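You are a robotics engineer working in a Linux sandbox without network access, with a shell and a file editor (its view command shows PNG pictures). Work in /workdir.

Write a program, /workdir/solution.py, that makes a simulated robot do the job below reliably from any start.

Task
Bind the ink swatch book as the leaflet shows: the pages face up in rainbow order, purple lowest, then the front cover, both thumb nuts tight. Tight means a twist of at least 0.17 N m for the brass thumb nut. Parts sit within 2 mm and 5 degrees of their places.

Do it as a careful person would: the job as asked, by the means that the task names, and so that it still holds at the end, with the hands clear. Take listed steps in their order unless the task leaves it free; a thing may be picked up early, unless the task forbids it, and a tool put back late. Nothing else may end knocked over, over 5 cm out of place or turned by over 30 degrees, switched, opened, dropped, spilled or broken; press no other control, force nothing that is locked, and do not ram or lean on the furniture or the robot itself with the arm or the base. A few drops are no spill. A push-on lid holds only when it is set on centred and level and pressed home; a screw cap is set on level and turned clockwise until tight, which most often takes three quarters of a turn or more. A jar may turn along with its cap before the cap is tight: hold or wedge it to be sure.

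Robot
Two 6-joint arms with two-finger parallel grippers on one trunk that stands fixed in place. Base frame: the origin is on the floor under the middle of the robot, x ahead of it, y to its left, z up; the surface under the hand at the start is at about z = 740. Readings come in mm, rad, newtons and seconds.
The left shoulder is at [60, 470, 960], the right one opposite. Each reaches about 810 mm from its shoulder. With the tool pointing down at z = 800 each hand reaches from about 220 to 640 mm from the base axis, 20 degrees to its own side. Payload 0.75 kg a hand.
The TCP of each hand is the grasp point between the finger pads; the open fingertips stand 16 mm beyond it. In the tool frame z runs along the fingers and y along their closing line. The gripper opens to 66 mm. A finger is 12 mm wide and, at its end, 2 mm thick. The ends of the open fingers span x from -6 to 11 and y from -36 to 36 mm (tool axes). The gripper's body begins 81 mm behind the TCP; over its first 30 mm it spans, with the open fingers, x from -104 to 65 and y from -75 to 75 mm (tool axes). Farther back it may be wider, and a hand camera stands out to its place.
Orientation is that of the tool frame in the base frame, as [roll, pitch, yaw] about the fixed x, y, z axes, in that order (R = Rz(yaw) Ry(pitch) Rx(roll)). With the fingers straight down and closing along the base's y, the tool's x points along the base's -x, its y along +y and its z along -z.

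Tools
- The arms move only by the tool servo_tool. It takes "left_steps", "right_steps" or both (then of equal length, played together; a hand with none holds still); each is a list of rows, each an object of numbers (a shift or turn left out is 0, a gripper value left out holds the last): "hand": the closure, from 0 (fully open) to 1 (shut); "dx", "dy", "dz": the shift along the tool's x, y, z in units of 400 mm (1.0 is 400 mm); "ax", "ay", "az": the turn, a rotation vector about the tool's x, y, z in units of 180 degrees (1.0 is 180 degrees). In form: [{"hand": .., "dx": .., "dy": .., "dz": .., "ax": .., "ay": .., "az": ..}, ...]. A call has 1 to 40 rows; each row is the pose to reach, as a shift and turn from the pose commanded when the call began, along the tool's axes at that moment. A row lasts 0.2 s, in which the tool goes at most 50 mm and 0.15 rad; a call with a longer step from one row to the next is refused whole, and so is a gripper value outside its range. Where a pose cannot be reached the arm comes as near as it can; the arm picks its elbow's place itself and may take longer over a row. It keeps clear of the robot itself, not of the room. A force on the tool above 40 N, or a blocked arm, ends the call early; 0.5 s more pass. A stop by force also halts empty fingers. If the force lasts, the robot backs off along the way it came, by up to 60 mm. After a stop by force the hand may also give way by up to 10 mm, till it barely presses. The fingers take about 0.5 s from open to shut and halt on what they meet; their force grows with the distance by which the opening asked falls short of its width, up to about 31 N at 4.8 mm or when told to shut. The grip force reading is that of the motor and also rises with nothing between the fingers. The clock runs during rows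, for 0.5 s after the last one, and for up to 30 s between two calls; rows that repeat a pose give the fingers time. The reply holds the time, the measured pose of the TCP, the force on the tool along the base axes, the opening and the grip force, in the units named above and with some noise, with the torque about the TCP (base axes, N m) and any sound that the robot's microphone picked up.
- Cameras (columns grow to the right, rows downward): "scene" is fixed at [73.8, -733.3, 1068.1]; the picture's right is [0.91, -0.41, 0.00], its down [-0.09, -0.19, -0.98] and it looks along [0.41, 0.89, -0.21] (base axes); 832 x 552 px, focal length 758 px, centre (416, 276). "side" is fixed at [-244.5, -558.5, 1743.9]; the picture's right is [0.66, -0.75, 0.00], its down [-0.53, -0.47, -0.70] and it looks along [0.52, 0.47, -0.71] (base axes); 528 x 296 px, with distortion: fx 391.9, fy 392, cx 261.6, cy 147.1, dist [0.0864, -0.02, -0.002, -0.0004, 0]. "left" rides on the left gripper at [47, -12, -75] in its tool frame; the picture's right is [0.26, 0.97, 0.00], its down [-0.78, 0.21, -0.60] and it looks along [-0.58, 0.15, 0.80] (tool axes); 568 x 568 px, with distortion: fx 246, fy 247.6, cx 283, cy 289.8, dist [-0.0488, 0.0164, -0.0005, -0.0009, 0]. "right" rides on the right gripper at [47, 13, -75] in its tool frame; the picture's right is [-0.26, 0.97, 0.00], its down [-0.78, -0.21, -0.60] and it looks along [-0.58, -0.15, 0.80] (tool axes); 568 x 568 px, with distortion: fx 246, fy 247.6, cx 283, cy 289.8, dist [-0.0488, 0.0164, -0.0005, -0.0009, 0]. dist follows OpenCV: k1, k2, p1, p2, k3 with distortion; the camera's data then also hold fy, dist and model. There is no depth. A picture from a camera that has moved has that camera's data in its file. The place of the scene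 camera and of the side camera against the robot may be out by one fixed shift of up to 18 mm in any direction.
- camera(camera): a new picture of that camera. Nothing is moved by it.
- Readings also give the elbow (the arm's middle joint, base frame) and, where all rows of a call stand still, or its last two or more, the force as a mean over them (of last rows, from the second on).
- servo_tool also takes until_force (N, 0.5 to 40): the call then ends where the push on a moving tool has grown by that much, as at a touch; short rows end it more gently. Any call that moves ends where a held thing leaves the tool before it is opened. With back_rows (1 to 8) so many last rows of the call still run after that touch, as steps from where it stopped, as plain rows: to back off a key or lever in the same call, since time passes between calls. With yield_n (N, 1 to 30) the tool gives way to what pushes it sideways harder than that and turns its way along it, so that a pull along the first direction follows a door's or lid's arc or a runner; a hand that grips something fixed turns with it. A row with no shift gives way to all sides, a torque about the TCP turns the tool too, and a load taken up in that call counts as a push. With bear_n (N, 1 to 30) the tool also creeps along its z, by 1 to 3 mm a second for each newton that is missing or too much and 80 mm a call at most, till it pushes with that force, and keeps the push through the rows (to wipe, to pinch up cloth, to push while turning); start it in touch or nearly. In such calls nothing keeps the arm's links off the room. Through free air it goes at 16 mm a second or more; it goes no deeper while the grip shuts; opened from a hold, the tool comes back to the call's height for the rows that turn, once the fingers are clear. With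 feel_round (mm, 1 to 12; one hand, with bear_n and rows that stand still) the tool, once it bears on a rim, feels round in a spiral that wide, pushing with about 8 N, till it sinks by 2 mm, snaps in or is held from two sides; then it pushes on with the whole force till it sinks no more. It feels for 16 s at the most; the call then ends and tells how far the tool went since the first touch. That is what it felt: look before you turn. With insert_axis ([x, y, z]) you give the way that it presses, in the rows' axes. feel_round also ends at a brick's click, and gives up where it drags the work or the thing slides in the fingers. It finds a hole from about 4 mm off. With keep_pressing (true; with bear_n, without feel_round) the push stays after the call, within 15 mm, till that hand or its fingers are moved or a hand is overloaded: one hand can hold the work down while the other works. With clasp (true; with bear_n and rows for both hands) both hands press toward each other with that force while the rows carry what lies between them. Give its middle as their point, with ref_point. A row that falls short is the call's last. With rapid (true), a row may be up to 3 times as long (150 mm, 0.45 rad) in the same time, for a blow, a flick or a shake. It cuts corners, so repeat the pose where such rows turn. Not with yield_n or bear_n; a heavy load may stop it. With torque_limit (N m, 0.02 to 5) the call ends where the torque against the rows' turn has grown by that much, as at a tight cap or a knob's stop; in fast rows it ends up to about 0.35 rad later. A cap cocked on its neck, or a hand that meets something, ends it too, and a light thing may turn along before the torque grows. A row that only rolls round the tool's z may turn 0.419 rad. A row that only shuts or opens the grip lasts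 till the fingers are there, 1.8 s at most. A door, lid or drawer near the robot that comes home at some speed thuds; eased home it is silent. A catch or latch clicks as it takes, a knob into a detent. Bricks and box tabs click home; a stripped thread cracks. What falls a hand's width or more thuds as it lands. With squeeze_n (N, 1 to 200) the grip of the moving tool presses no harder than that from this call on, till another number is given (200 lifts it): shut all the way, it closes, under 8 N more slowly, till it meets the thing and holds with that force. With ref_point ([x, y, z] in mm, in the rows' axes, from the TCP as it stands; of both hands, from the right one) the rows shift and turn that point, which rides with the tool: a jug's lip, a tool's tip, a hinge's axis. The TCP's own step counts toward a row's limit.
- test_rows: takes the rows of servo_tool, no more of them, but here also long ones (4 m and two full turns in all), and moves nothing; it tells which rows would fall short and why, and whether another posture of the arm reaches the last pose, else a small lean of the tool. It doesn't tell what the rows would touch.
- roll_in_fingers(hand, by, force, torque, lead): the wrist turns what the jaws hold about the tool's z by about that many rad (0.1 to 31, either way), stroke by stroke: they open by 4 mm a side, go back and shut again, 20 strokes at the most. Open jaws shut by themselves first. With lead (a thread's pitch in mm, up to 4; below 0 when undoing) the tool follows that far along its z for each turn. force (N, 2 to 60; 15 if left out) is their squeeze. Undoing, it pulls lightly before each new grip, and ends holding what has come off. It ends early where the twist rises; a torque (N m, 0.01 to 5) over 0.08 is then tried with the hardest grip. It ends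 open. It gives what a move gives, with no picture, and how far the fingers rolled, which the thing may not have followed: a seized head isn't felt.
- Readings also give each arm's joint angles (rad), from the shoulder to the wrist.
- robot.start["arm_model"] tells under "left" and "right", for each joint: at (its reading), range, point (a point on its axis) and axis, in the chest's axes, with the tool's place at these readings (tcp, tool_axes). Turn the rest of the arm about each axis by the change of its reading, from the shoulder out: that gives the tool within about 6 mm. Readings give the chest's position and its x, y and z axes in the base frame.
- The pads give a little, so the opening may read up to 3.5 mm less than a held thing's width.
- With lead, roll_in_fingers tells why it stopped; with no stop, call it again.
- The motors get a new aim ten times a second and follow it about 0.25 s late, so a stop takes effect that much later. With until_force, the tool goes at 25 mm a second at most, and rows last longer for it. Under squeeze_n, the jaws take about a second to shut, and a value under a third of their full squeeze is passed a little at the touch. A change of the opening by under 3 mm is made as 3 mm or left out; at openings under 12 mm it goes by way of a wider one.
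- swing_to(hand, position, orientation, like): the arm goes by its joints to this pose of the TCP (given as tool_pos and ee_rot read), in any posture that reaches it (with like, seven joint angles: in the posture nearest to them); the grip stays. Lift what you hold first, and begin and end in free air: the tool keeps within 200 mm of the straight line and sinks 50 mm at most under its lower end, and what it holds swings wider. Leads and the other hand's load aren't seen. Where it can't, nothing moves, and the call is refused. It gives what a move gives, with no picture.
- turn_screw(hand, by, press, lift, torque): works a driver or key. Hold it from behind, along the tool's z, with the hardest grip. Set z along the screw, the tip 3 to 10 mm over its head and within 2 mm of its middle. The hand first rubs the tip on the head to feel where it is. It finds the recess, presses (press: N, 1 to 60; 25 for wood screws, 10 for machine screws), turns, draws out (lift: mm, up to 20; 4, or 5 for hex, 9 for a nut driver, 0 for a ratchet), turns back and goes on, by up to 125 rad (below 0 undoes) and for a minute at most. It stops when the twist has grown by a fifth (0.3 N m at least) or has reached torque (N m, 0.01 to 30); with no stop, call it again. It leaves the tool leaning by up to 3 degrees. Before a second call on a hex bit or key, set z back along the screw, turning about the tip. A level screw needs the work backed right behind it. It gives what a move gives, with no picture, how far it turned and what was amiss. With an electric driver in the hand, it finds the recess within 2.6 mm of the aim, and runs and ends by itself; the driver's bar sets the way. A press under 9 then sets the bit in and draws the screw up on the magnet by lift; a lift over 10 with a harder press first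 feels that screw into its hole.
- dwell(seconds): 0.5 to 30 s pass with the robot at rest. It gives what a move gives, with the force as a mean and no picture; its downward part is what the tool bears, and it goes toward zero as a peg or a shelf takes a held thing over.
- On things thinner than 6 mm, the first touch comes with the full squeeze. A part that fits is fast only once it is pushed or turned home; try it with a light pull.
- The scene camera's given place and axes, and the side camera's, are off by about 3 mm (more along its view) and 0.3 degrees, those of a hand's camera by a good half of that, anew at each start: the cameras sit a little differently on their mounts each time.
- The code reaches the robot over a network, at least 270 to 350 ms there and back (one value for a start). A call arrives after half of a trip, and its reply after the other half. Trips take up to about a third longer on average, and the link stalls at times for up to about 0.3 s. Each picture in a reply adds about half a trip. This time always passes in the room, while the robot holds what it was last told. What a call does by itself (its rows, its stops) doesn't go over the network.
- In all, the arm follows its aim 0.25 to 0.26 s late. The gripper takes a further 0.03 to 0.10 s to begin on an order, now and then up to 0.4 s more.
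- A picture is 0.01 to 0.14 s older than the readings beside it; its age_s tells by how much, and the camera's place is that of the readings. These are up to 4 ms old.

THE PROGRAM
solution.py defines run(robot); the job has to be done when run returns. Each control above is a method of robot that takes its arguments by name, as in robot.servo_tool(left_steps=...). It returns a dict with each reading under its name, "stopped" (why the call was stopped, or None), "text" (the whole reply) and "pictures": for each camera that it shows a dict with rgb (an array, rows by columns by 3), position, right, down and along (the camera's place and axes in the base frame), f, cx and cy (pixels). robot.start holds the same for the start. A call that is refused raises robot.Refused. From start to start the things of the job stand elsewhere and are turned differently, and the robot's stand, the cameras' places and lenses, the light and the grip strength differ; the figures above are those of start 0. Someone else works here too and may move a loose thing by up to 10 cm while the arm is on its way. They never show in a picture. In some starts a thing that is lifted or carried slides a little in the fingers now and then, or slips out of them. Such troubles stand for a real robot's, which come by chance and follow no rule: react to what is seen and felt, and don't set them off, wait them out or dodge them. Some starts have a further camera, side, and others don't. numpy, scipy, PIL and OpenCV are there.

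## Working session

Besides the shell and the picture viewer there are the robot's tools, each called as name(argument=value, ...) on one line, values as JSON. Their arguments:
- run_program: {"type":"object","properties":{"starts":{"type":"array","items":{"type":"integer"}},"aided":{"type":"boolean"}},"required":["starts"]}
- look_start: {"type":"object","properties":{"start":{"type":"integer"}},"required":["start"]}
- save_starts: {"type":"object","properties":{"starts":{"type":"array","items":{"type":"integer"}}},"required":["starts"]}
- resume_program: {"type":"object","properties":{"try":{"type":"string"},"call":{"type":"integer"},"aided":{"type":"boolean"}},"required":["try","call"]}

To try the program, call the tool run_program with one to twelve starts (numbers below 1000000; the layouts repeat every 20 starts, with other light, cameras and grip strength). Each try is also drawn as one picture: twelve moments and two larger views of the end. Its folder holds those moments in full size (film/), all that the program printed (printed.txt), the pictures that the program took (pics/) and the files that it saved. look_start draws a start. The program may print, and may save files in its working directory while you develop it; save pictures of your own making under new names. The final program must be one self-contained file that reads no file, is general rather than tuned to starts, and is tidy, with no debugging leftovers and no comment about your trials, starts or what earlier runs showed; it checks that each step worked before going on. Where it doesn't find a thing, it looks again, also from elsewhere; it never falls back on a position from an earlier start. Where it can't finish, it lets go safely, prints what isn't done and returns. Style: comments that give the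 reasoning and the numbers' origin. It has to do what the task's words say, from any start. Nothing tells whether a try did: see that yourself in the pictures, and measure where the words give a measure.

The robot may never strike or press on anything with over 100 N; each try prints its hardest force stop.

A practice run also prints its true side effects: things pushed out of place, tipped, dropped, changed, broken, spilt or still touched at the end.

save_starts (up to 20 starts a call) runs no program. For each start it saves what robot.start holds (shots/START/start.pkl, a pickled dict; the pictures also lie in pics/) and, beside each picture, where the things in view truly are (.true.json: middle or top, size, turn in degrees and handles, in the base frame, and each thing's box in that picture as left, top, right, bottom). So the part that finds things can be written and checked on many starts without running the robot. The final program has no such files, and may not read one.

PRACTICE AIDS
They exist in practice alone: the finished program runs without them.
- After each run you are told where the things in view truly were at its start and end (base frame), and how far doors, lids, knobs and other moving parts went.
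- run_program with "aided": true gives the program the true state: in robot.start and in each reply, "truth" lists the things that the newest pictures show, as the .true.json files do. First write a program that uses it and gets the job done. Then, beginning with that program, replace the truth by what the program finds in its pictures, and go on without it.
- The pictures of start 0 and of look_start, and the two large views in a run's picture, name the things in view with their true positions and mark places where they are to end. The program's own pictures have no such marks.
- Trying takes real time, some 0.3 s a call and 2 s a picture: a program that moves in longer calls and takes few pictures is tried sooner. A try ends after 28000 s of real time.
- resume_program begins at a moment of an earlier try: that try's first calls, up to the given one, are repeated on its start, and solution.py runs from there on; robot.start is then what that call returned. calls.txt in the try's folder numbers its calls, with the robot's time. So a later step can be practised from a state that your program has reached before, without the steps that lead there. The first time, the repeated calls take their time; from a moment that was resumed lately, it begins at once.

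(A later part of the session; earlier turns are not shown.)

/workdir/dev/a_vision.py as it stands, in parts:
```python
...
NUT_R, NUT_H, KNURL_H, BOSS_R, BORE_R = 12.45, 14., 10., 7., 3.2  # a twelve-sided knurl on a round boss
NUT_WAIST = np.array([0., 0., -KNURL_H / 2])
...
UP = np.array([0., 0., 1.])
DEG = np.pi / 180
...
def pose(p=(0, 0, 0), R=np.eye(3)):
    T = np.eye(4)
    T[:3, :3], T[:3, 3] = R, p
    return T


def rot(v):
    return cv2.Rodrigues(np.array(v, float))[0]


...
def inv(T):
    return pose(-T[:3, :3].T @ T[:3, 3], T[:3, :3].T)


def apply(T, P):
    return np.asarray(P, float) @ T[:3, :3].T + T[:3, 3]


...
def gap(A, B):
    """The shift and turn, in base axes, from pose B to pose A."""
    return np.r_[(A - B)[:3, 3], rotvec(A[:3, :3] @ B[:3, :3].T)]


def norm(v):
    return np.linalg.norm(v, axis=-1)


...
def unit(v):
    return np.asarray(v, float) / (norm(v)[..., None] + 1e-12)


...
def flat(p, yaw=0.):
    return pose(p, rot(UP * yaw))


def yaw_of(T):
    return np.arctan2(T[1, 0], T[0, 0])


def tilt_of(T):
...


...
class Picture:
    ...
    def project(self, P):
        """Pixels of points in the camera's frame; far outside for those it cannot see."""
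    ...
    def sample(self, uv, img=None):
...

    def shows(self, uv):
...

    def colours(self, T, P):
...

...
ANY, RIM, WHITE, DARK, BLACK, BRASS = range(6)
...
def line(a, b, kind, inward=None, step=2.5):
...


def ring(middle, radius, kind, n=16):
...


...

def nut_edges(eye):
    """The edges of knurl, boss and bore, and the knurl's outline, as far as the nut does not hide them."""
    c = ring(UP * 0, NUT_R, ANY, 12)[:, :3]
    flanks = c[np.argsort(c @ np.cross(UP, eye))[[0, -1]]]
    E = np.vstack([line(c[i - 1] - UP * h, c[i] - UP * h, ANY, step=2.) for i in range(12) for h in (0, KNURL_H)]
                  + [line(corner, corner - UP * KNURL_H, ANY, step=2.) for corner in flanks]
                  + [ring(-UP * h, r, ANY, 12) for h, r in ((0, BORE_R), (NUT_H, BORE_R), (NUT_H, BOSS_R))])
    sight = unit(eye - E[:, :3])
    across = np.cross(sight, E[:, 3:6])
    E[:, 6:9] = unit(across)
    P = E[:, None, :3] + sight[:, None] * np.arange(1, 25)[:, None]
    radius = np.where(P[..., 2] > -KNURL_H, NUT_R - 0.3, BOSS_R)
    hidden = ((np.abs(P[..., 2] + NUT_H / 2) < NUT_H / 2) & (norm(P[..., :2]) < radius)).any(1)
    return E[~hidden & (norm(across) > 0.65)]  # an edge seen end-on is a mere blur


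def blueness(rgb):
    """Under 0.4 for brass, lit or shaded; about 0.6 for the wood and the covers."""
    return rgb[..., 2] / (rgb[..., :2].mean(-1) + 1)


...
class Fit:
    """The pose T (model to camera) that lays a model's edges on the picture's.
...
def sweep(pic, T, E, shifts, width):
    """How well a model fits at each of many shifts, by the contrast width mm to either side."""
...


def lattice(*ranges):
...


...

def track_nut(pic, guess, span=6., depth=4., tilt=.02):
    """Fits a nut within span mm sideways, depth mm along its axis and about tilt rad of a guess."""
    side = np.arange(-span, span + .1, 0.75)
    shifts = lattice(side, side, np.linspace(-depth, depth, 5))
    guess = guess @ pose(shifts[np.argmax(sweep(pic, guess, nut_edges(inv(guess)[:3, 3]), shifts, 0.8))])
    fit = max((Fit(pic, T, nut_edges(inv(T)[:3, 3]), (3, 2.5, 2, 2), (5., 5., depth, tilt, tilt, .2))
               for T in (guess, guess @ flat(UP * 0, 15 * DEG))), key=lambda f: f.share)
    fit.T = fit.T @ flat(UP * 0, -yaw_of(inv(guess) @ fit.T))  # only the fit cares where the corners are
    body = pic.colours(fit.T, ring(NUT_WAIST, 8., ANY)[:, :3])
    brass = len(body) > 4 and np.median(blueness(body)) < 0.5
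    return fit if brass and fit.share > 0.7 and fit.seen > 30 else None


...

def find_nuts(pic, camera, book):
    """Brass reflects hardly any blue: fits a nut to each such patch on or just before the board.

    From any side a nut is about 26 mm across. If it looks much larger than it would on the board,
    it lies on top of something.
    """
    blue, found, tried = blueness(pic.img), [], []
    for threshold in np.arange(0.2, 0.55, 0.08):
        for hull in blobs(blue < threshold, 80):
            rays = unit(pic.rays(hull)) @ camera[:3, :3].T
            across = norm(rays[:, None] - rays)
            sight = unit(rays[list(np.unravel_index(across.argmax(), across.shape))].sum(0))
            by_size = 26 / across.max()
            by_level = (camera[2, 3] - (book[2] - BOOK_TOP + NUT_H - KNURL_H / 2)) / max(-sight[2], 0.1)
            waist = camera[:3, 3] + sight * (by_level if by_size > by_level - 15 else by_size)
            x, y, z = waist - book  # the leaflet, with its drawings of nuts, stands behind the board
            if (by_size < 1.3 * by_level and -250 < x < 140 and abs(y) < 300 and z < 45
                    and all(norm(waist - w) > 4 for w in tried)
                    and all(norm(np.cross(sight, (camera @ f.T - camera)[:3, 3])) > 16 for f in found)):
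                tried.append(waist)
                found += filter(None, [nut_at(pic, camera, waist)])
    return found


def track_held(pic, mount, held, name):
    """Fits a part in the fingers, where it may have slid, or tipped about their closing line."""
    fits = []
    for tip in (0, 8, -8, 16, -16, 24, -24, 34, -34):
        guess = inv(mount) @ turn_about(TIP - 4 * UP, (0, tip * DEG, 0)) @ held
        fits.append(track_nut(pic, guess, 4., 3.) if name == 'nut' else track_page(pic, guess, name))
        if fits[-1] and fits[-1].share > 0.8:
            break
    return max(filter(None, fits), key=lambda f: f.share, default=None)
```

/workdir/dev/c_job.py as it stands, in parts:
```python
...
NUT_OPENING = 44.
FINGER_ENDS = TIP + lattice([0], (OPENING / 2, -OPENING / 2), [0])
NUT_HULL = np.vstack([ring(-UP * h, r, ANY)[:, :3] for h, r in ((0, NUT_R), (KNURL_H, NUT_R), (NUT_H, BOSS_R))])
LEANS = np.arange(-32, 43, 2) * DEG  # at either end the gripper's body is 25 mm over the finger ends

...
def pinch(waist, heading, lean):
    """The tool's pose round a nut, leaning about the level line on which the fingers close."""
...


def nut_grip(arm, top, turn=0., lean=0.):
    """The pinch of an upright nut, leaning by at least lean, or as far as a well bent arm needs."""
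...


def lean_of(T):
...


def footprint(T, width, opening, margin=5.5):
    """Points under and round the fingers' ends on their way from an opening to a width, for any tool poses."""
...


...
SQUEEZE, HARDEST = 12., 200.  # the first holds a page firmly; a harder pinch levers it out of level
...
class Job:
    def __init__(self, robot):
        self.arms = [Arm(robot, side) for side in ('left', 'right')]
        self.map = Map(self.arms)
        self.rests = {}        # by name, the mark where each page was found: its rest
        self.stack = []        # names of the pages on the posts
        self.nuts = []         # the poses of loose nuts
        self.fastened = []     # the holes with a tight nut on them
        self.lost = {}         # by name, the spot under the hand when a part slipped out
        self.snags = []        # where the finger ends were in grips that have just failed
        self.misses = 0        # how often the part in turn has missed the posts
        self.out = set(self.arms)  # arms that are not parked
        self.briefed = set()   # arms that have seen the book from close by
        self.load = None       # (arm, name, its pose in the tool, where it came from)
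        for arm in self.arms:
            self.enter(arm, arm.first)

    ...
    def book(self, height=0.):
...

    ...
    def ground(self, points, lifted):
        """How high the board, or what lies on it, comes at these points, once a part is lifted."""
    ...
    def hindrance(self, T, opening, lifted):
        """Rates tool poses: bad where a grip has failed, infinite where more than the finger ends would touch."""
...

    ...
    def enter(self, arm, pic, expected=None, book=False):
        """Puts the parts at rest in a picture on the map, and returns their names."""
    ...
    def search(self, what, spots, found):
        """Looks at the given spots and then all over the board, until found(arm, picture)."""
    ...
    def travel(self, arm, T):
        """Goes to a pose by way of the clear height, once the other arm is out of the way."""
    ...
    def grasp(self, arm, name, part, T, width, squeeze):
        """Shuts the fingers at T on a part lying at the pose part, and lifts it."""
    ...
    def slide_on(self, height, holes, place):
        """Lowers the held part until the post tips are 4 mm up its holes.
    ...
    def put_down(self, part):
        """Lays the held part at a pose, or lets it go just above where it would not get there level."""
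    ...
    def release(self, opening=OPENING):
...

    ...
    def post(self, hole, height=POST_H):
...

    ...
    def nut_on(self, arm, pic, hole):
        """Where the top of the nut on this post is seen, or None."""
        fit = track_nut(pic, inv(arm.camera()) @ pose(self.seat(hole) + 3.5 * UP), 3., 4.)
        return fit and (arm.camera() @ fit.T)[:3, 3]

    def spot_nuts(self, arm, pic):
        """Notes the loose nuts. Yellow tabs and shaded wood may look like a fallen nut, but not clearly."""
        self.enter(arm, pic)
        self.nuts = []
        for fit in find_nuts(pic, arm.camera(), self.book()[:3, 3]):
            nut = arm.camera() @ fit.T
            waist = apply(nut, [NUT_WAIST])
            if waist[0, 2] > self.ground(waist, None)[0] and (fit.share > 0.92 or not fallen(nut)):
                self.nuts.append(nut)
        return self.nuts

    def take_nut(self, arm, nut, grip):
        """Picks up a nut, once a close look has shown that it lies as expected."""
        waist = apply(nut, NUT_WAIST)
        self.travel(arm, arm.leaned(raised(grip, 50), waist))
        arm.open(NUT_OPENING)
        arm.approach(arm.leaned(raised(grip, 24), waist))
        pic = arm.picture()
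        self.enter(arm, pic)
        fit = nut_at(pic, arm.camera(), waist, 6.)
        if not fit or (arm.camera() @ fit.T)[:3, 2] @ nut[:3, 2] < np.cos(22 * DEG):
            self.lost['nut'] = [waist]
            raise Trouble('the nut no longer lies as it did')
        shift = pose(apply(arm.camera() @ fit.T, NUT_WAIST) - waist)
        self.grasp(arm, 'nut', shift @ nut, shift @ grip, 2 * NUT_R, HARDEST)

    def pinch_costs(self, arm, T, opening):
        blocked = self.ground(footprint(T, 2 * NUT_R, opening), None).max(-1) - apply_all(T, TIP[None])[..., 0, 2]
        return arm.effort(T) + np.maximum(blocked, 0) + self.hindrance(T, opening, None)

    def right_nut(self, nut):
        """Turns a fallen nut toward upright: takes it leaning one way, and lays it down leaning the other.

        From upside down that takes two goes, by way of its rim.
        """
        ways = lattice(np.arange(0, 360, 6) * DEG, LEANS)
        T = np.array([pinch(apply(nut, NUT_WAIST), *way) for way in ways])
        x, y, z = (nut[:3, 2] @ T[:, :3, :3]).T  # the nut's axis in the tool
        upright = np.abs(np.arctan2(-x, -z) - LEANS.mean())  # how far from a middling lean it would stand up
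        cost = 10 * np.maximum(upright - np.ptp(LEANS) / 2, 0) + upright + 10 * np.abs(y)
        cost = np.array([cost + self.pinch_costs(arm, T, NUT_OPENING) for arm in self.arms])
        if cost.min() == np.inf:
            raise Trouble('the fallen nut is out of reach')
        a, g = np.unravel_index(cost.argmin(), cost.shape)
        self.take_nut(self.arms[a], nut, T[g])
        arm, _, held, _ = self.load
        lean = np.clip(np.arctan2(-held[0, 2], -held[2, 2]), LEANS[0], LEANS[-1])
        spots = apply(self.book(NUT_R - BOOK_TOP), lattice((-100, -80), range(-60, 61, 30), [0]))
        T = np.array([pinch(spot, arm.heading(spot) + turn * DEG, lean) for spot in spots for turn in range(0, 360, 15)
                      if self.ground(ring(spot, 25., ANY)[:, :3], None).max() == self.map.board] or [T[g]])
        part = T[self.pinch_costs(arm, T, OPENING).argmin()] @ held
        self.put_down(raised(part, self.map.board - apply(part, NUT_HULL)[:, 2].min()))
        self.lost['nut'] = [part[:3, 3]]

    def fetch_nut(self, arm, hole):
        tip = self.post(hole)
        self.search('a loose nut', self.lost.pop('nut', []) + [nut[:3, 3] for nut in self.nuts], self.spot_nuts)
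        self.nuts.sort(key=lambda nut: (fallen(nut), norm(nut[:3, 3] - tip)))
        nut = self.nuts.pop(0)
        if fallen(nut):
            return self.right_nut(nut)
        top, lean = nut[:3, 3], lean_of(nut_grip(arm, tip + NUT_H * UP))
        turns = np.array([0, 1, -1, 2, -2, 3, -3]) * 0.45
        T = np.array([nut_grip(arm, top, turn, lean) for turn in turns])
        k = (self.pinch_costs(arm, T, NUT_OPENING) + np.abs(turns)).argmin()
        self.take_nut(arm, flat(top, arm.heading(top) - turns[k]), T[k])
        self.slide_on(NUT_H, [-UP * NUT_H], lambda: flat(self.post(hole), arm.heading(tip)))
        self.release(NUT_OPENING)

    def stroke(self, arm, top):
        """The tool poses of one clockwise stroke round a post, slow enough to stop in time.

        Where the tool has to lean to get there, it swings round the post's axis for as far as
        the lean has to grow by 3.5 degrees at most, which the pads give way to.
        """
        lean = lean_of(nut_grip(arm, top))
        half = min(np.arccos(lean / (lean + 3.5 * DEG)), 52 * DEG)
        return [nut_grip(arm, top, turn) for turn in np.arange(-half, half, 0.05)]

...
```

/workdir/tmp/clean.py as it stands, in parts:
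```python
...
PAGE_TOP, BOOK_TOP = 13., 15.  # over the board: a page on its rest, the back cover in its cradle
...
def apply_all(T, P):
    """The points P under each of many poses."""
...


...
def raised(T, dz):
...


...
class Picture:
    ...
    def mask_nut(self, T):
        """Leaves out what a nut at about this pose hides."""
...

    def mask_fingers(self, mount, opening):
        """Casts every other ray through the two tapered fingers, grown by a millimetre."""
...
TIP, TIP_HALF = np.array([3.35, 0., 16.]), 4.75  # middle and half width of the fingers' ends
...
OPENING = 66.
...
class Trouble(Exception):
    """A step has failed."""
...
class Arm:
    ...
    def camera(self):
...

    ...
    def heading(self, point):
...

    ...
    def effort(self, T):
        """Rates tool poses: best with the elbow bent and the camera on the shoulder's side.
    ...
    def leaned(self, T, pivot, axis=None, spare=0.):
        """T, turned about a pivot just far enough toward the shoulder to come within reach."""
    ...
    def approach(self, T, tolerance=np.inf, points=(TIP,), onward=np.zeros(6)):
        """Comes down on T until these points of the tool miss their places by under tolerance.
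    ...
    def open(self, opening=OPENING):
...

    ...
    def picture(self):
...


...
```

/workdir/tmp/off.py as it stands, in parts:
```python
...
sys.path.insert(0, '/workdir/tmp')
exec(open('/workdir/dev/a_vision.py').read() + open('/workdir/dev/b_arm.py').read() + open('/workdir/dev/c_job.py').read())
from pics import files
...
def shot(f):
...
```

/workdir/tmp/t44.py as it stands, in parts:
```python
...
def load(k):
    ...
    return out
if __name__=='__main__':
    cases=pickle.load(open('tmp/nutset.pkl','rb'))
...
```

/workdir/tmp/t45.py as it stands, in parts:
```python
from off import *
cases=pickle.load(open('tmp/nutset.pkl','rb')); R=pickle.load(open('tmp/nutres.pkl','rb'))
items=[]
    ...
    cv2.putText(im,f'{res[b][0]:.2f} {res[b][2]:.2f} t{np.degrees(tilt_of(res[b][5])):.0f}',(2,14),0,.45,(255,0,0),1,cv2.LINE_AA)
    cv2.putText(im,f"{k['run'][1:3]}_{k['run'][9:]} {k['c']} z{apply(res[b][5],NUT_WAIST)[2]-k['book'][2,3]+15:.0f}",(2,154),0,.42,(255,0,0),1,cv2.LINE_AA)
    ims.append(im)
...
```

View /workdir/tmp/a.png

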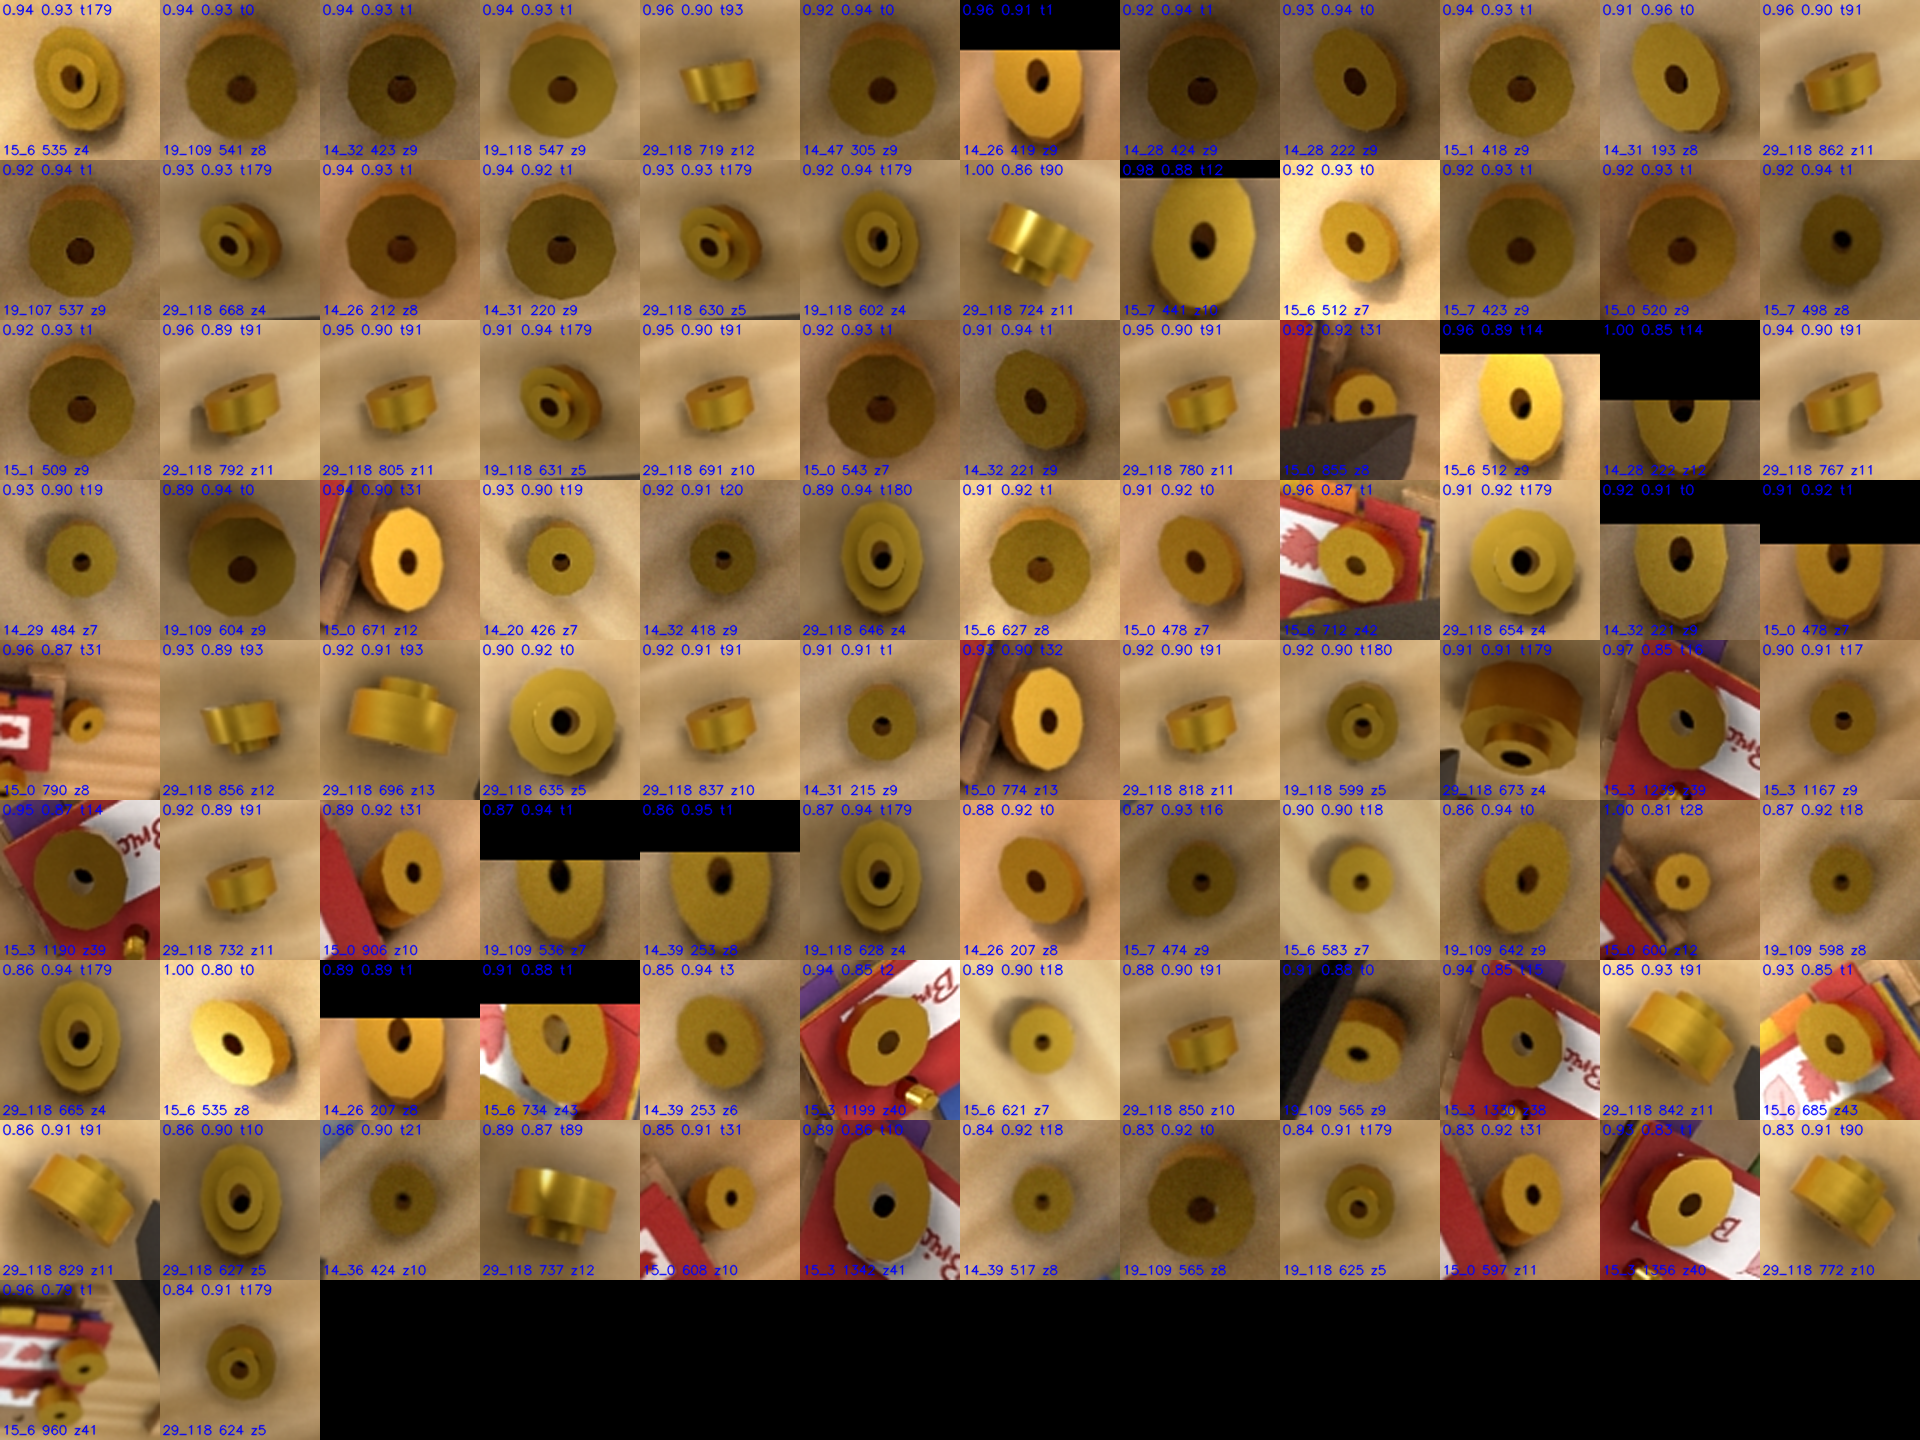

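```bash
cd /workdir && python3 - <<'E'
p='dev/a_vision.py'; s=open(p).read()
a=s.index("def nut_edges(eye):"); b=s.index("def blueness(rgb):")
s=s[:a]+'''def nut_edges(eye):
    """The edges of knurl, boss and bore, and their outline, as far as the nut does not hide them."""
    c, side = ring(UP * 0, NUT_R, ANY, 12)[:, :3], unit(np.cross(UP, eye))
    E = np.vstack([line(c[i - 1] - UP * h, c[i] - UP * h, ANY, step=2.) for i in range(12) for h in (0, KNURL_H)]
                  + [line(p, p - UP * KNURL_H, ANY, step=1.5) for p in c[np.argsort(c @ side)[[0, -1]]]]
                  + [line(p - UP * KNURL_H, p - UP * NUT_H, ANY) for p in (BOSS_R * side, -BOSS_R * side)]
                  + [ring(-UP * h, BORE_R, ANY, 12) for h in (0, NUT_H)] + [ring(-UP * NUT_H, BOSS_R, ANY, 20)])
    sight = unit(eye - E[:, :3])
    across = np.cross(sight, E[:, 3:6])
    E[:, 6:9] = unit(across)
    P = E[:, None, :3] + sight[:, None] * np.arange(1, 25)[:, None]
    radius = np.where(P[..., 2] > -KNURL_H, NUT_R, BOSS_R) - 0.6  # just inside the knurl's flats
    hidden = ((np.abs(P[..., 2] + NUT_H / 2) < NUT_H / 2) & (norm(P[..., :2]) < radius)).any(1)
    return E[~hidden & (norm(across) > 0.65)]  # an edge seen end-on is a mere blur


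'''+s[b:]
a=s.index("def track_nut("); b=s.index("def find_nuts(")
s=s[:a]+'''def track_nut(pic, guess, span, tilt=.02):
    """Fits a nut within span mm across the picture and about tilt rad of a guess."""
    side = np.arange(-span, span + .1, 0.75)
    shifts = lattice(side, side, [0]) @ guess[:3, :3]
    guess = guess @ pose(shifts[np.argmax(sweep(pic, guess, nut_edges(inv(guess)[:3, 3]), shifts, 0.8))])
    fit = max((Fit(pic, T, nut_edges(inv(T)[:3, 3]), (3, 2.5, 2, 2), (4., 4., 4., tilt, tilt, .2))
               for T in (guess, guess @ flat(UP * 0, 15 * DEG))), key=lambda f: f.share)
    fit.T = fit.T @ flat(UP * 0, -yaw_of(inv(guess) @ fit.T))  # only the fit cares where the corners are
    body = pic.colours(fit.T, ring(NUT_WAIST, 8., ANY)[:, :3])
    brass = len(body) > 4 and np.median(blueness(body)) < 0.5
    return fit if brass and fit.share > 0.7 and fit.seen > 18 else None


# A nut that has fallen may lie any way: upright, upside down, askew or on its rim.
LIES = [rot(UP * turn * DEG) @ rot((0, tilt * DEG, 0))
        for tilt, step in ((0, 360), (180, 360), (30, 60), (90, 30), (60, 45), (120, 45), (150, 60))
        for turn in range(0, 360, step)]
NUT_PARTS = np.array([np.vstack([ring(-UP * h, r, ANY)[:, :3] for h in span])
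                      for r, span in ((NUT_R, (0, KNURL_H)), (BOSS_R, (KNURL_H, NUT_H)))])


def fallen(nut):
    """A slighter tilt is hard to tell from none, and the fingers take such a nut as it is."""
    return tilt_of(nut) > 22 * DEG


def overlap(pic, T):
    """How far a nut's silhouette and the brass round it cover each other: 0.9 at best, 0.7 for a tab."""
    shape = np.zeros(pic.free.shape, np.uint8)
    for part in NUT_PARTS:
        cv2.fillConvexPoly(shape, cv2.convexHull(np.int32(pic.project(apply(T, part)).round())), 1)
    near = cv2.dilate(shape, np.ones((9, 9))) * pic.free > 0
    blue, inside = blueness(pic.img[near]), shape[near] > 0
    if min(inside.sum(), (~inside).sum()) < 20:
        return 0.
    brass = blue < (np.median(blue[inside]) + np.median(blue[~inside])) / 2
    return (brass & inside).sum() / (brass | inside).sum()


def nut_at(pic, camera, waist, expected=LIES[0], span=4.5):
    """Fits a nut near a place in whichever way it lies.

    Seen along the axis, the ways look much alike, so the expected one gets a head start.
    A highlight spoils the overlap; an upright nut is told from a tab by its edges alone.
    """
    best, record = None, 0.
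    for k, R in enumerate([expected] + LIES):
        tilt = .02 if abs(R[2, 2]) > 0.99 else .1
        fit = track_nut(pic, inv(camera) @ pose(waist, R) @ pose(-NUT_WAIST), span, tilt)
        fit = fit and track_nut(pic, fit.T, 0., tilt)  # once more: other edges show in the fitted lie
        score = fit.share * overlap(pic, fit.T) + 0.05 * (k == 0) if fit else 0.
        if score > record and (score > 0.68 or R[2, 2] > 0.99 and fit.seen > 30):
            best, record = fit, score
        if k == 0 and record > 0.87:
            break
    return best


'''+s[b:]
s=s.replace("track_nut(pic, guess, 4., 3.) if name","track_nut(pic, guess, 4.5) if name")
open(p,'w').write(s)
p='dev/c_job.py'; s=open(p).read()
s=s.replace("""NUT_HULL = np.vstack([ring(-UP * h, r, ANY)[:, :3] for h, r in ((0, NUT_R), (KNURL_H, NUT_R), (NUT_H, BOSS_R))])
""","")
s=s.replace("apply(part, NUT_HULL)[:, 2].min()","apply(part, NUT_PARTS)[..., 2].min()")
s=s.replace("+ 3.5 * UP), 3., 4.)","+ 3.5 * UP), 4.5)")
s=s.replace('''        """Notes the loose nuts. Yellow tabs and shaded wood may look like a fallen nut, but not clearly."""
''','''        """Notes the loose nuts in a picture; a nut cannot lie deeper than what is under it."""
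''')
s=s.replace("""            if waist[0, 2] > self.ground(waist, None)[0] and (fit.share > 0.92 or not fallen(nut)):
""","""            if waist[0, 2] > self.ground(waist, None)[0]:
""")
s=s.replace("""        fit = nut_at(pic, arm.camera(), waist, 6.)
        if not fit or (arm.camera() @ fit.T)[:3, 2] @ nut[:3, 2] < np.cos(22 * DEG):
            self.lost['nut'] = [waist]
            raise Trouble('the nut no longer lies as it did')
        shift = pose(apply(arm.camera() @ fit.T, NUT_WAIST) - waist)
""","""        fit = nut_at(pic, arm.camera(), waist, nut[:3, :3], 12.)
        if not fit:
            self.lost['nut'] = [waist]
            raise Trouble('the nut is no longer where it was')
        seen = arm.camera() @ fit.T
        if fallen(inv(nut) @ seen):
            self.nuts.append(seen)
            raise Trouble('the nut lies another way than it seemed')
        shift = pose(apply(seen, NUT_WAIST) - waist)
""")
s=s.replace("""        self.search('a loose nut', self.lost.pop('nut', []) + [nut[:3, 3] for nut in self.nuts], self.spot_nuts)
""","""        if 'nut' in self.lost or not self.nuts:
            self.search('a loose nut', self.lost.pop('nut', []) + [nut[:3, 3] for nut in self.nuts], self.spot_nuts)
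""")
open(p,'w').write(s)
E
cat > tmp/t46.py <<'E'
from off import *
import time
old={}; exec(open('tmp/dev_ctx7/a_vision.py').read(),old)
sh=[]; so=[]; np.random.seed(0)
for r,c,h,d,G in pickle.load(open('tmp/nuts.pkl','rb')):
    p=Picture.__new__(Picture); p.__dict__.update(d); g=G@pose(np.random.randn(3)*(1,1,2))
    f=track_nut(p,g,4.5); sh.append((f.share,f.seen,*gap(inv(G)@f.T,np.eye(4))[:3],h) if f else (0,0,0,0,0,h))
    f=old['track_nut'](p,g,3,4); so.append((f.share,f.seen,*gap(inv(G)@f.T,np.eye(4))[:3],h) if f else (0,0,0,0,0,h))
for a in (sh,so):
    a=np.array(a,float)
    for h in set(a[:,5]): b=a[a[:,5]==h]; print(h,len(b),b.mean(0),b.min(0),b.max(0),b.std(0))
print((np.array(sh,float)-np.array(so,float)).std(0))
E
python3 tmp/t46.py
```

```text
0.0 39 [ 0.93 66.49 -0.1   0.01  0.23  0.  ] [ 0.85 65.   -0.4  -0.31 -1.36  0.  ] [ 0.98 73.    0.65  1.45  0.91  0.  ] [0.03 2.69 0.2  0.3  0.4  0.  ]
1.0 56 [ 0.96 41.16  0.2   0.04 -0.27  1.  ] [ 0.86 35.   -0.34 -0.87 -1.6   1.  ] [ 1.   45.    1.37  0.69  0.52  1.  ] [0.04 2.17 0.34 0.28 0.43 0.  ]
0.0 39 [ 0.94 62.82 -0.11  0.    0.25  0.  ] [ 0.86 61.   -0.5  -0.26 -1.39  0.  ] [ 0.98 69.    0.66  1.47  0.76  0.  ] [0.03 2.29 0.21 0.31 0.41 0.  ]
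1.0 56 [ 0.96 40.64  0.2   0.03 -0.26  1.  ] [ 0.87 35.   -0.38 -0.89 -1.65  1.  ] [ 1.   45.    1.42  0.69  0.86  1.  ] [0.03 1.79 0.35 0.28 0.46 0.  ]
[0.01 1.87 0.08 0.05 0.16 0.  ]
```

```bash
cd /workdir && python3 - <<'E'
p='dev/c_job.py'; s=open(p).read()
a=s.index("    def take_nut("); b=s.index("    def stroke(")
s=s[:a]+'''    def pinch_costs(self, arm, T, opening):
        ends = apply_all(T, TIP[None])[..., 0, 2]
        blocked = self.ground(footprint(T, 2 * NUT_R, opening), None).max(-1) - ends
        return arm.effort(T) + np.maximum(blocked, 0) + self.hindrance(T, opening, None)

    def plan_nut(self, arm, nut, tip):
        """Arm and tool pose to take a nut with.

        An upright nut is taken with the lean that the tool needs at the post's tip. A fallen one is
        taken leaning one way, to be laid down leaning the other.
        """
        if not fallen(nut):
            turns = np.array([0, 1, -1, 2, -2, 3, -3]) * 0.45
            lean = lean_of(nut_grip(arm, tip + NUT_H * UP))
            T = np.array([nut_grip(arm, nut[:3, 3], turn, lean) for turn in turns])
            return arm, T[(self.pinch_costs(arm, T, NUT_OPENING) + np.abs(turns)).argmin()]
        T = np.array([pinch(apply(nut, NUT_WAIST), *way) for way in lattice(np.arange(0, 360, 6) * DEG, LEANS)])
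        x, y, z = (nut[:3, 2] @ T[:, :3, :3]).T  # the nut's axis in the tool
        upright = np.abs(np.arctan2(-x, -z) - LEANS.mean())  # how far from a middling lean it stands up
        cost = 10 * np.maximum(upright - np.ptp(LEANS) / 2, 0) + upright + 10 * np.abs(y)
        cost = np.array([cost + self.pinch_costs(arm, T, NUT_OPENING) for arm in self.arms])
        if cost.min() == np.inf:
            raise Trouble('the fallen nut is out of reach')
        a, g = np.unravel_index(cost.argmin(), cost.shape)
        return self.arms[a], T[g]

    def inspect_nut(self, arm, nut, grip):
        """The pose of a nut as seen from just over its grip."""
        waist = apply(nut, NUT_WAIST)
        self.travel(arm, arm.leaned(raised(grip, 50), waist))
        arm.open(NUT_OPENING)
        arm.approach(arm.leaned(raised(grip, 24), waist))
        pic = arm.picture()
        self.enter(arm, pic)
        fit = nut_at(pic, arm.camera(), waist, nut[:3, :3], 12.)
        if not fit:
            self.lost['nut'] = [waist]
            raise Trouble('the nut is no longer where it was')
        return arm.camera() @ fit.T

    def right_nut(self):
        """Lays the held nut on the bare board, as upright as the tool can lean.

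        From upside down that takes two goes, by way of its rim.
        """
        arm, _, held, source = self.load
        lean = np.clip(np.arctan2(-held[0, 2], -held[2, 2]), LEANS[0], LEANS[-1])
        spots = [spot for spot in apply(self.book(NUT_R - BOOK_TOP), lattice((-100, -80), range(-60, 61, 30), [0]))
                 if self.ground(ring(spot, 25., ANY)[:, :3], None).max() == self.map.board] or [source[:3, 3]]
        T = np.array([pinch(spot, turn * DEG, lean) for spot in spots for turn in range(0, 360, 15)])
        part = T[self.pinch_costs(arm, T, OPENING).argmin()] @ held
        self.put_down(raised(part, self.map.board - apply(part, NUT_PARTS)[..., 2].min()))
        self.lost['nut'] = [part[:3, 3]]

    def fetch_nut(self, arm, hole):
        """Sets the handiest loose nut on a post, or, if that has fallen over, turns it toward upright."""
        tip = self.post(hole)
        self.search('a loose nut', self.lost.pop('nut', []) + [nut[:3, 3] for nut in self.nuts], self.spot_nuts)
        self.nuts.sort(key=lambda nut: (fallen(nut), norm(nut[:3, 3] - tip)))
        seen = self.nuts.pop(0)
        for _ in range(3):  # the close look may show that it lies another way
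            nut = seen
            taker, grip = self.plan_nut(arm, nut, tip)
            nut = nut if fallen(nut) else flat(nut[:3, 3], yaw_of(grip))
            seen = self.inspect_nut(taker, nut, grip)
            if not fallen(inv(nut) @ seen):
                break
        else:
            raise Trouble('it is not clear how the nut lies')
        shift = pose(apply(seen, NUT_WAIST) - apply(nut, NUT_WAIST))
        self.grasp(taker, 'nut', shift @ nut, shift @ grip, 2 * NUT_R, HARDEST)
        if fallen(nut):
            self.right_nut()
        else:
            self.slide_on(NUT_H, [-UP * NUT_H], lambda: flat(self.post(hole), arm.heading(tip)))
            self.release(NUT_OPENING)

'''+s[b:]
open(p,'w').write(s)
E
grep -n "take_nut\|NUT_HULL" dev/[abcz]_*.py
cat > tmp/t47.py <<'E'
from off import *
import multiprocessing as mp, time
cv2.setNumThreads(1)
def load(k):
    pic=Picture(shot(k['file'])); pic.mask_fingers(k['mount'],k['width'])
    for s in k['fastened']: pic.mask_nut(inv(k['camera'])@pose(s))
    return pic
def work(k):
    t=time.time(); pic=load(k); return [(k['camera']@f.T,f.share,overlap(pic,f.T)) for f in find_nuts(pic,k['camera'],k['book'][:3,3])],time.time()-t
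if __name__=='__main__':
    cases=pickle.load(open('tmp/nutset.pkl','rb'))
    with mp.Pool(2) as p: R=p.map(work,cases,1)
    pickle.dump(R,open('tmp/nutres2.pkl','wb')); print(np.percentile([r[1] for r in R],[50,90,100]))
    ims=[]
    for k,(out,_) in zip(cases,R):
        for W,sh,ov in out:
            if k['run'][:3]=='014' and not fallen(W) and sh*ov>.75: continue
            pic=Picture(shot(k['file'])); T=inv(k['camera'])@W; u=np.int32(pic.project(apply(T,NUT_WAIST)))
            im=cv2.copyMakeBorder(cv2.imread(k['file']),40,40,40,40,0)[max(u[1],0):u[1]+80,max(u[0],0):u[0]+80]
            im=cv2.resize(im,(120,120),interpolation=cv2.INTER_CUBIC)
            cv2.putText(im,f'{sh:.2f} {ov:.2f} t{np.degrees(tilt_of(W)):.0f}',(2,12),0,.42,(255,0,0),1,cv2.LINE_AA)
            cv2.putText(im,f"{k['run'][1:3]}_{k['run'][9:]} {k['c']}",(2,116),0,.42,(255,0,0),1,cv2.LINE_AA); ims.append(im)
    while len(ims)%16: ims.append(ims[0]*0)
    cv2.imwrite('tmp/a.png',np.vstack([np.hstack(ims[i:i+16]) for i in range(0,len(ims),16)]))
E
time OMP_NUM_THREADS=1 OPENBLAS_NUM_THREADS=1 timeout 570 python3 tmp/t47.py
```

```text
real	9m30.012s
user	0m0.461s
sys	0m0.077s
```

```bash
cd /workdir && pkill -f t47.py; time OMP_NUM_THREADS=1 OPENBLAS_NUM_THREADS=1 python3 tmp/t47.py
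```

```text
Still running in the background as job /tmp/bash_jobs.1000/d138c195a187 (pid 9083).
```

```bash
cd /workdir && cat /tmp/bash_jobs.1000/d138c195a187/std*
```

```text
real	15m37.536s
user	30m1.844s
sys	0m1.776s
[ 6.55 11.36 24.16]
```

View /workdir/tmp/a.png

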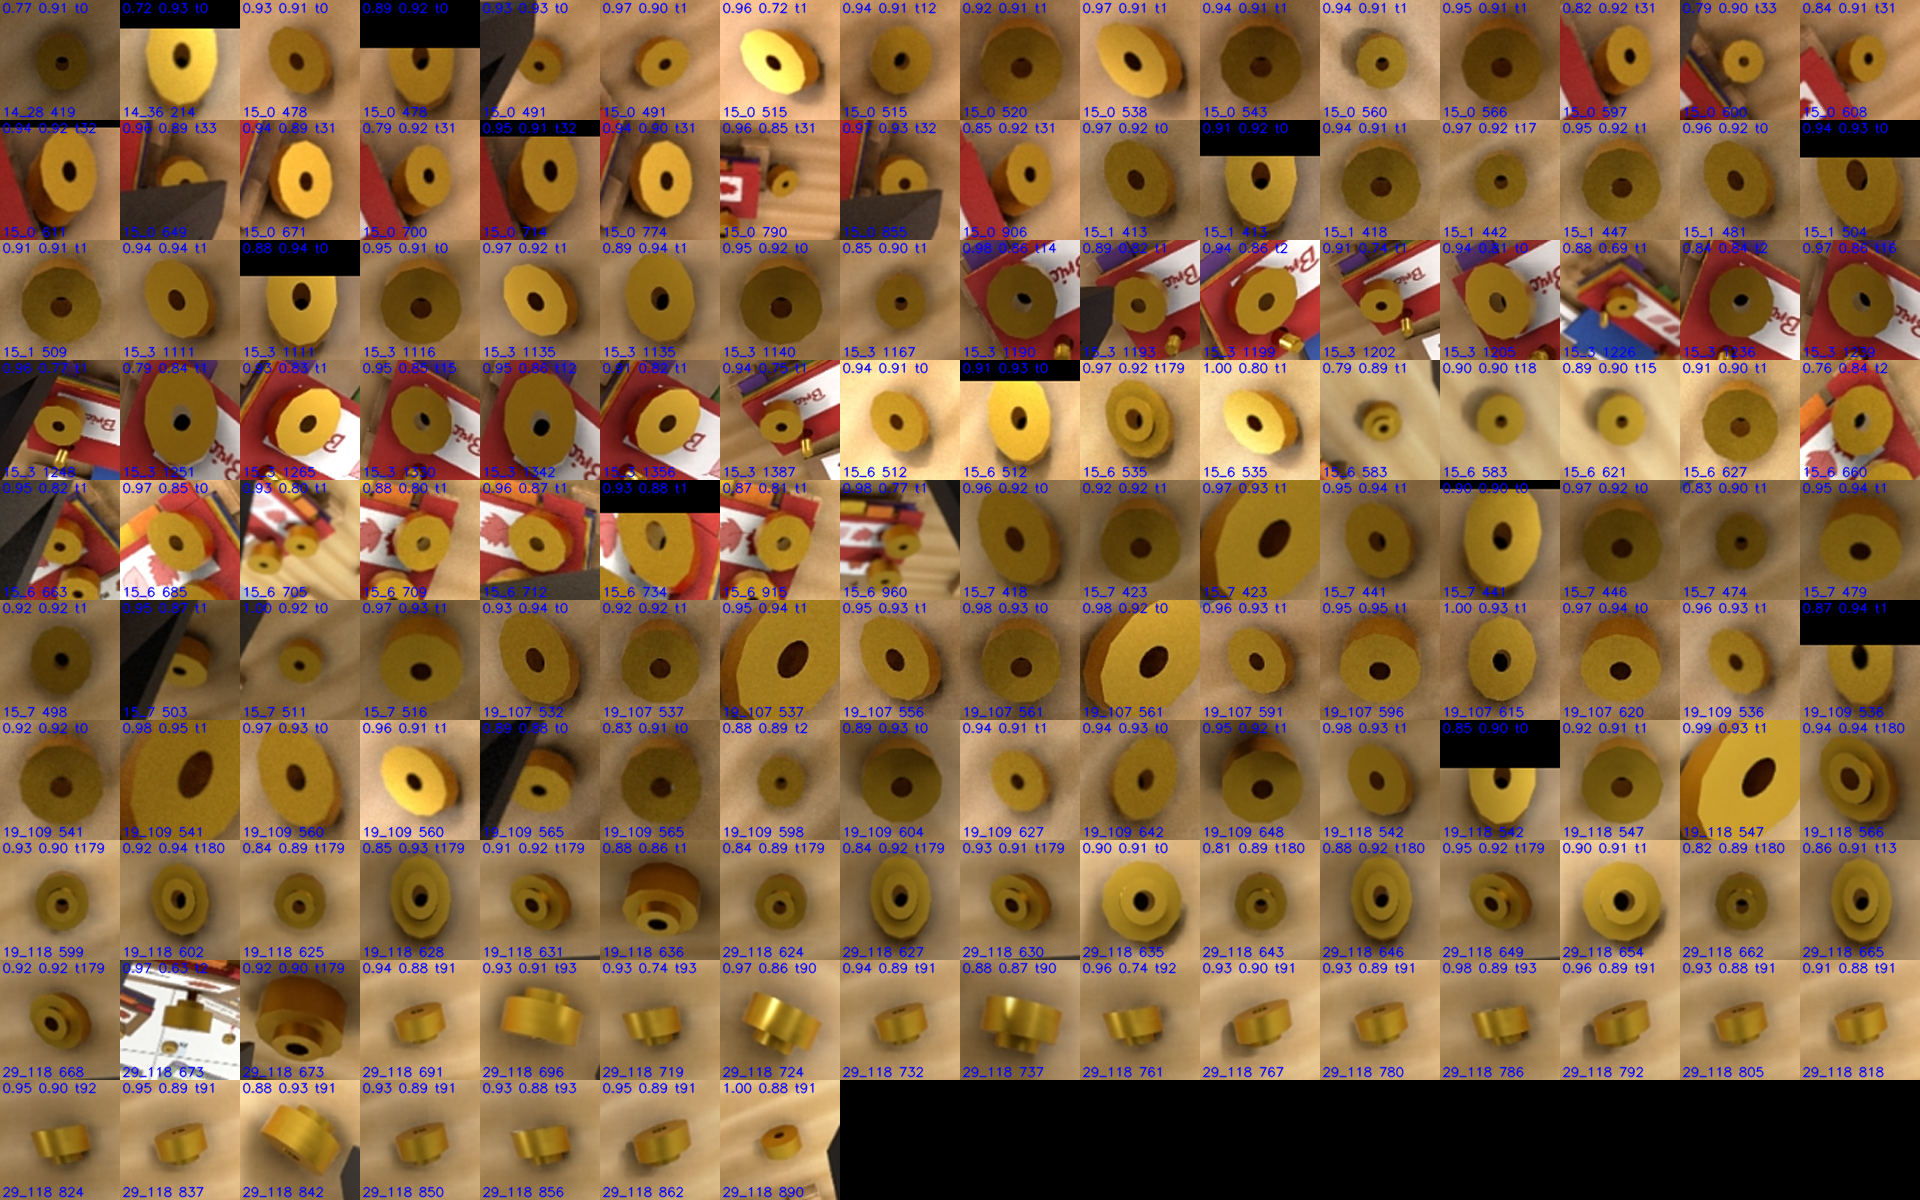

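```bash
cd /workdir && python3 - <<'E'
p='dev/a_vision.py'; s=open(p).read()
a=s.index("def track_nut("); b=s.index("# A nut that has fallen may lie")
s=s[:a]+'''NUT_PARTS = np.array([np.vstack([ring(-UP * h, r, ANY)[:, :3] for h in span])
                      for r, span in ((NUT_R, (0, KNURL_H)), (BOSS_R, (KNURL_H, NUT_H)))])
NUT_CORE = NUT_WAIST + 0.8 * (NUT_PARTS.reshape(-1, 3) - NUT_WAIST)  # points well inside its outline


def track_nut(pic, guess, span, tilt=.02):
    """Fits a nut within span mm across the picture and about tilt rad of a guess."""
    side = np.arange(-span, span + .1, 0.75)
    shifts = lattice(side, side, [0]) @ guess[:3, :3]
    uv = pic.project(apply(guess, shifts[:, None] + NUT_CORE))
    brass = ((blueness(pic.sample(uv)) < 0.5) | ~pic.shows(uv)).mean(1)
    guess = guess @ pose(shifts[np.argmax(brass + sweep(pic, guess, nut_edges(inv(guess)[:3, 3]), shifts, 0.8))])
    fit = max((Fit(pic, T, nut_edges(inv(T)[:3, 3]), (3, 2.5, 2, 2), (4., 4., 4., tilt, tilt, .2))
               for T in (guess, guess @ flat(UP * 0, 15 * DEG))), key=lambda f: f.share)
    fit.T = fit.T @ flat(UP * 0, -yaw_of(inv(guess) @ fit.T))  # only the fit cares where the corners are
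    body = pic.colours(fit.T, NUT_CORE)
    return fit if fit.share > 0.7 and fit.seen > 18 and len(body) > 15 and np.median(blueness(body)) < 0.5 else None


'''+s[b:]
s=s.replace('''        for turn in range(0, 360, step)]
NUT_PARTS = np.array([np.vstack([ring(-UP * h, r, ANY)[:, :3] for h in span])
                      for r, span in ((NUT_R, (0, KNURL_H)), (BOSS_R, (KNURL_H, NUT_H)))])
''','''        for turn in range(0, 360, step)]
''')
open(p,'w').write(s)
E
cat > tmp/t48.py <<'E'
from off import *
import multiprocessing as mp, time
cv2.setNumThreads(1)
def load(k):
    pic=Picture(shot(k['file'])); pic.mask_fingers(k['mount'],k['width'])
    for s in k['fastened']: pic.mask_nut(inv(k['camera'])@pose(s))
    return pic
def work(a):
    k,w0,W,sc=a; pic=load(k); cam=k['camera']; np.random.seed(k['c']); out=f"{k['run']} {k['c']} {k['kind']} t{np.degrees(tilt_of(W)):.0f} {sc:.2f}"
    R=W[:3,:3] if fallen(W) else np.eye(3); bad=False
    for f in (nut_at(pic,cam,w0), nut_at(pic,cam,apply(W,NUT_WAIST)+np.random.uniform(-6,6,3),rot(np.random.randn(3)*.05*(abs(R[2,2])<.99))@R,12.)):
        if f is None: out+=' | NONE'; bad=True; continue
        T=cam@f.T; ang=np.degrees(np.arccos(np.clip(T[:3,2]@R[:,2],-1,1))); d=norm(apply(T,NUT_WAIST)-apply(W,NUT_WAIST)); bad|=ang>22 or d>3
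        out+=f' | {f.share:.2f} {overlap(pic,f.T):.2f} ang {ang:.0f} d {d:.1f}'
    return bad,out
if __name__=='__main__':
    cases=pickle.load(open('tmp/nutset.pkl','rb')); R=pickle.load(open('tmp/nutres.pkl','rb')); items=[]
    for k,out in zip(cases,R):
        for waist,thr,res in out:
            b=max(res,key=lambda r:r[0]*r[2]*(r[1]>25))
            if b[0]*b[2]>.69 and (k['kind']=='close' or fallen(b[5])): items.append((k,waist,b[5],b[0]*b[2]))
    print(len(items),flush=True)
    with mp.Pool(2) as p:
        for bad,o in p.imap(work,items):
            if bad: print(o,flush=True)
E
time OMP_NUM_THREADS=1 OPENBLAS_NUM_THREADS=1 python3 tmp/t48.py; python3 tmp/t46.py
```

```text
103
014_start28 419 search t24 0.69 | 0.77 0.91 ang 24 d 2.2 | 0.83 0.91 ang 13 d 2.4
015_start0 600 search t28 0.81 | 0.79 0.90 ang 14 d 3.1 | 1.00 0.82 ang 2 d 2.7
015_start0 855 search t31 0.85 | 0.97 0.93 ang 1 d 5.1 | 0.94 0.93 ang 1 d 5.4
015_start3 1193 search t24 0.76 | 0.89 0.82 ang 23 d 8.5 | 0.88 0.88 ang 0 d 1.2
015_start6 583 search t179 0.71 | 0.79 0.89 ang 179 d 1.0 | 0.83 0.88 ang 0 d 0.9
019_start109 541 close t1 0.95 | 0.98 0.95 ang 1 d 0.0 | NONE
019_start118 636 close t179 0.76 | 0.88 0.86 ang 179 d 0.9 | 0.91 0.86 ang 0 d 0.2
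029_start118 654 close t179 0.84 | 0.90 0.91 ang 180 d 0.1 | 0.90 0.91 ang 0 d 0.0
029_start118 665 search t179 0.80 | 0.86 0.91 ang 166 d 1.0 | 0.88 0.92 ang 1 d 0.2
029_start118 772 close t90 0.76 | NONE | 0.86 0.92 ang 1 d 0.8
029_start118 797 close t91 0.75 | NONE | 0.89 0.94 ang 0 d 0.7
029_start118 810 close t93 0.71 | NONE | 0.81 0.91 ang 2 d 1.2
029_start118 829 close t91 0.78 | NONE | 0.82 0.90 ang 0 d 0.1
029_start118 895 close t90 0.72 | NONE | 0.71 0.89 ang 6 d 5.2
0.0 39 [ 0.93 66.54 -0.11 -0.    0.26  0.  ] [ 0.86 65.   -0.47 -0.37 -1.37  0.  ] [ 0.98 73.    0.65  1.46  1.03  0.  ] [0.03 2.67 0.21 0.31 0.43 0.  ]
1.0 56 [ 0.96 41.16  0.2   0.04 -0.27  1.  ] [ 0.86 35.   -0.34 -0.87 -1.6   1.  ] [ 1.   45.    1.37  0.69  0.52  1.  ] [0.04 2.17 0.34 0.28 0.43 0.  ]
0.0 39 [ 0.94 62.82 -0.11  0.    0.25  0.  ] [ 0.86 61.   -0.5  -0.26 -1.39  0.  ] [ 0.98 69.    0.66  1.47  0.76  0.  ] [0.03 2.29 0.21 0.31 0.41 0.  ]
1.0 56 [ 0.96 40.64  0.2   0.03 -0.26  1.  ] [ 0.87 35.   -0.38 -0.89 -1.65  1.  ] [ 1.   45.    1.42  0.69  0.86  1.  ] [0.03 1.79 0.35 0.28 0.46 0.  ]
[0.01 1.9  0.08 0.05 0.15 0.  ]
real	1m18.243s
user	2m30.922s
sys	0m0.209s
```

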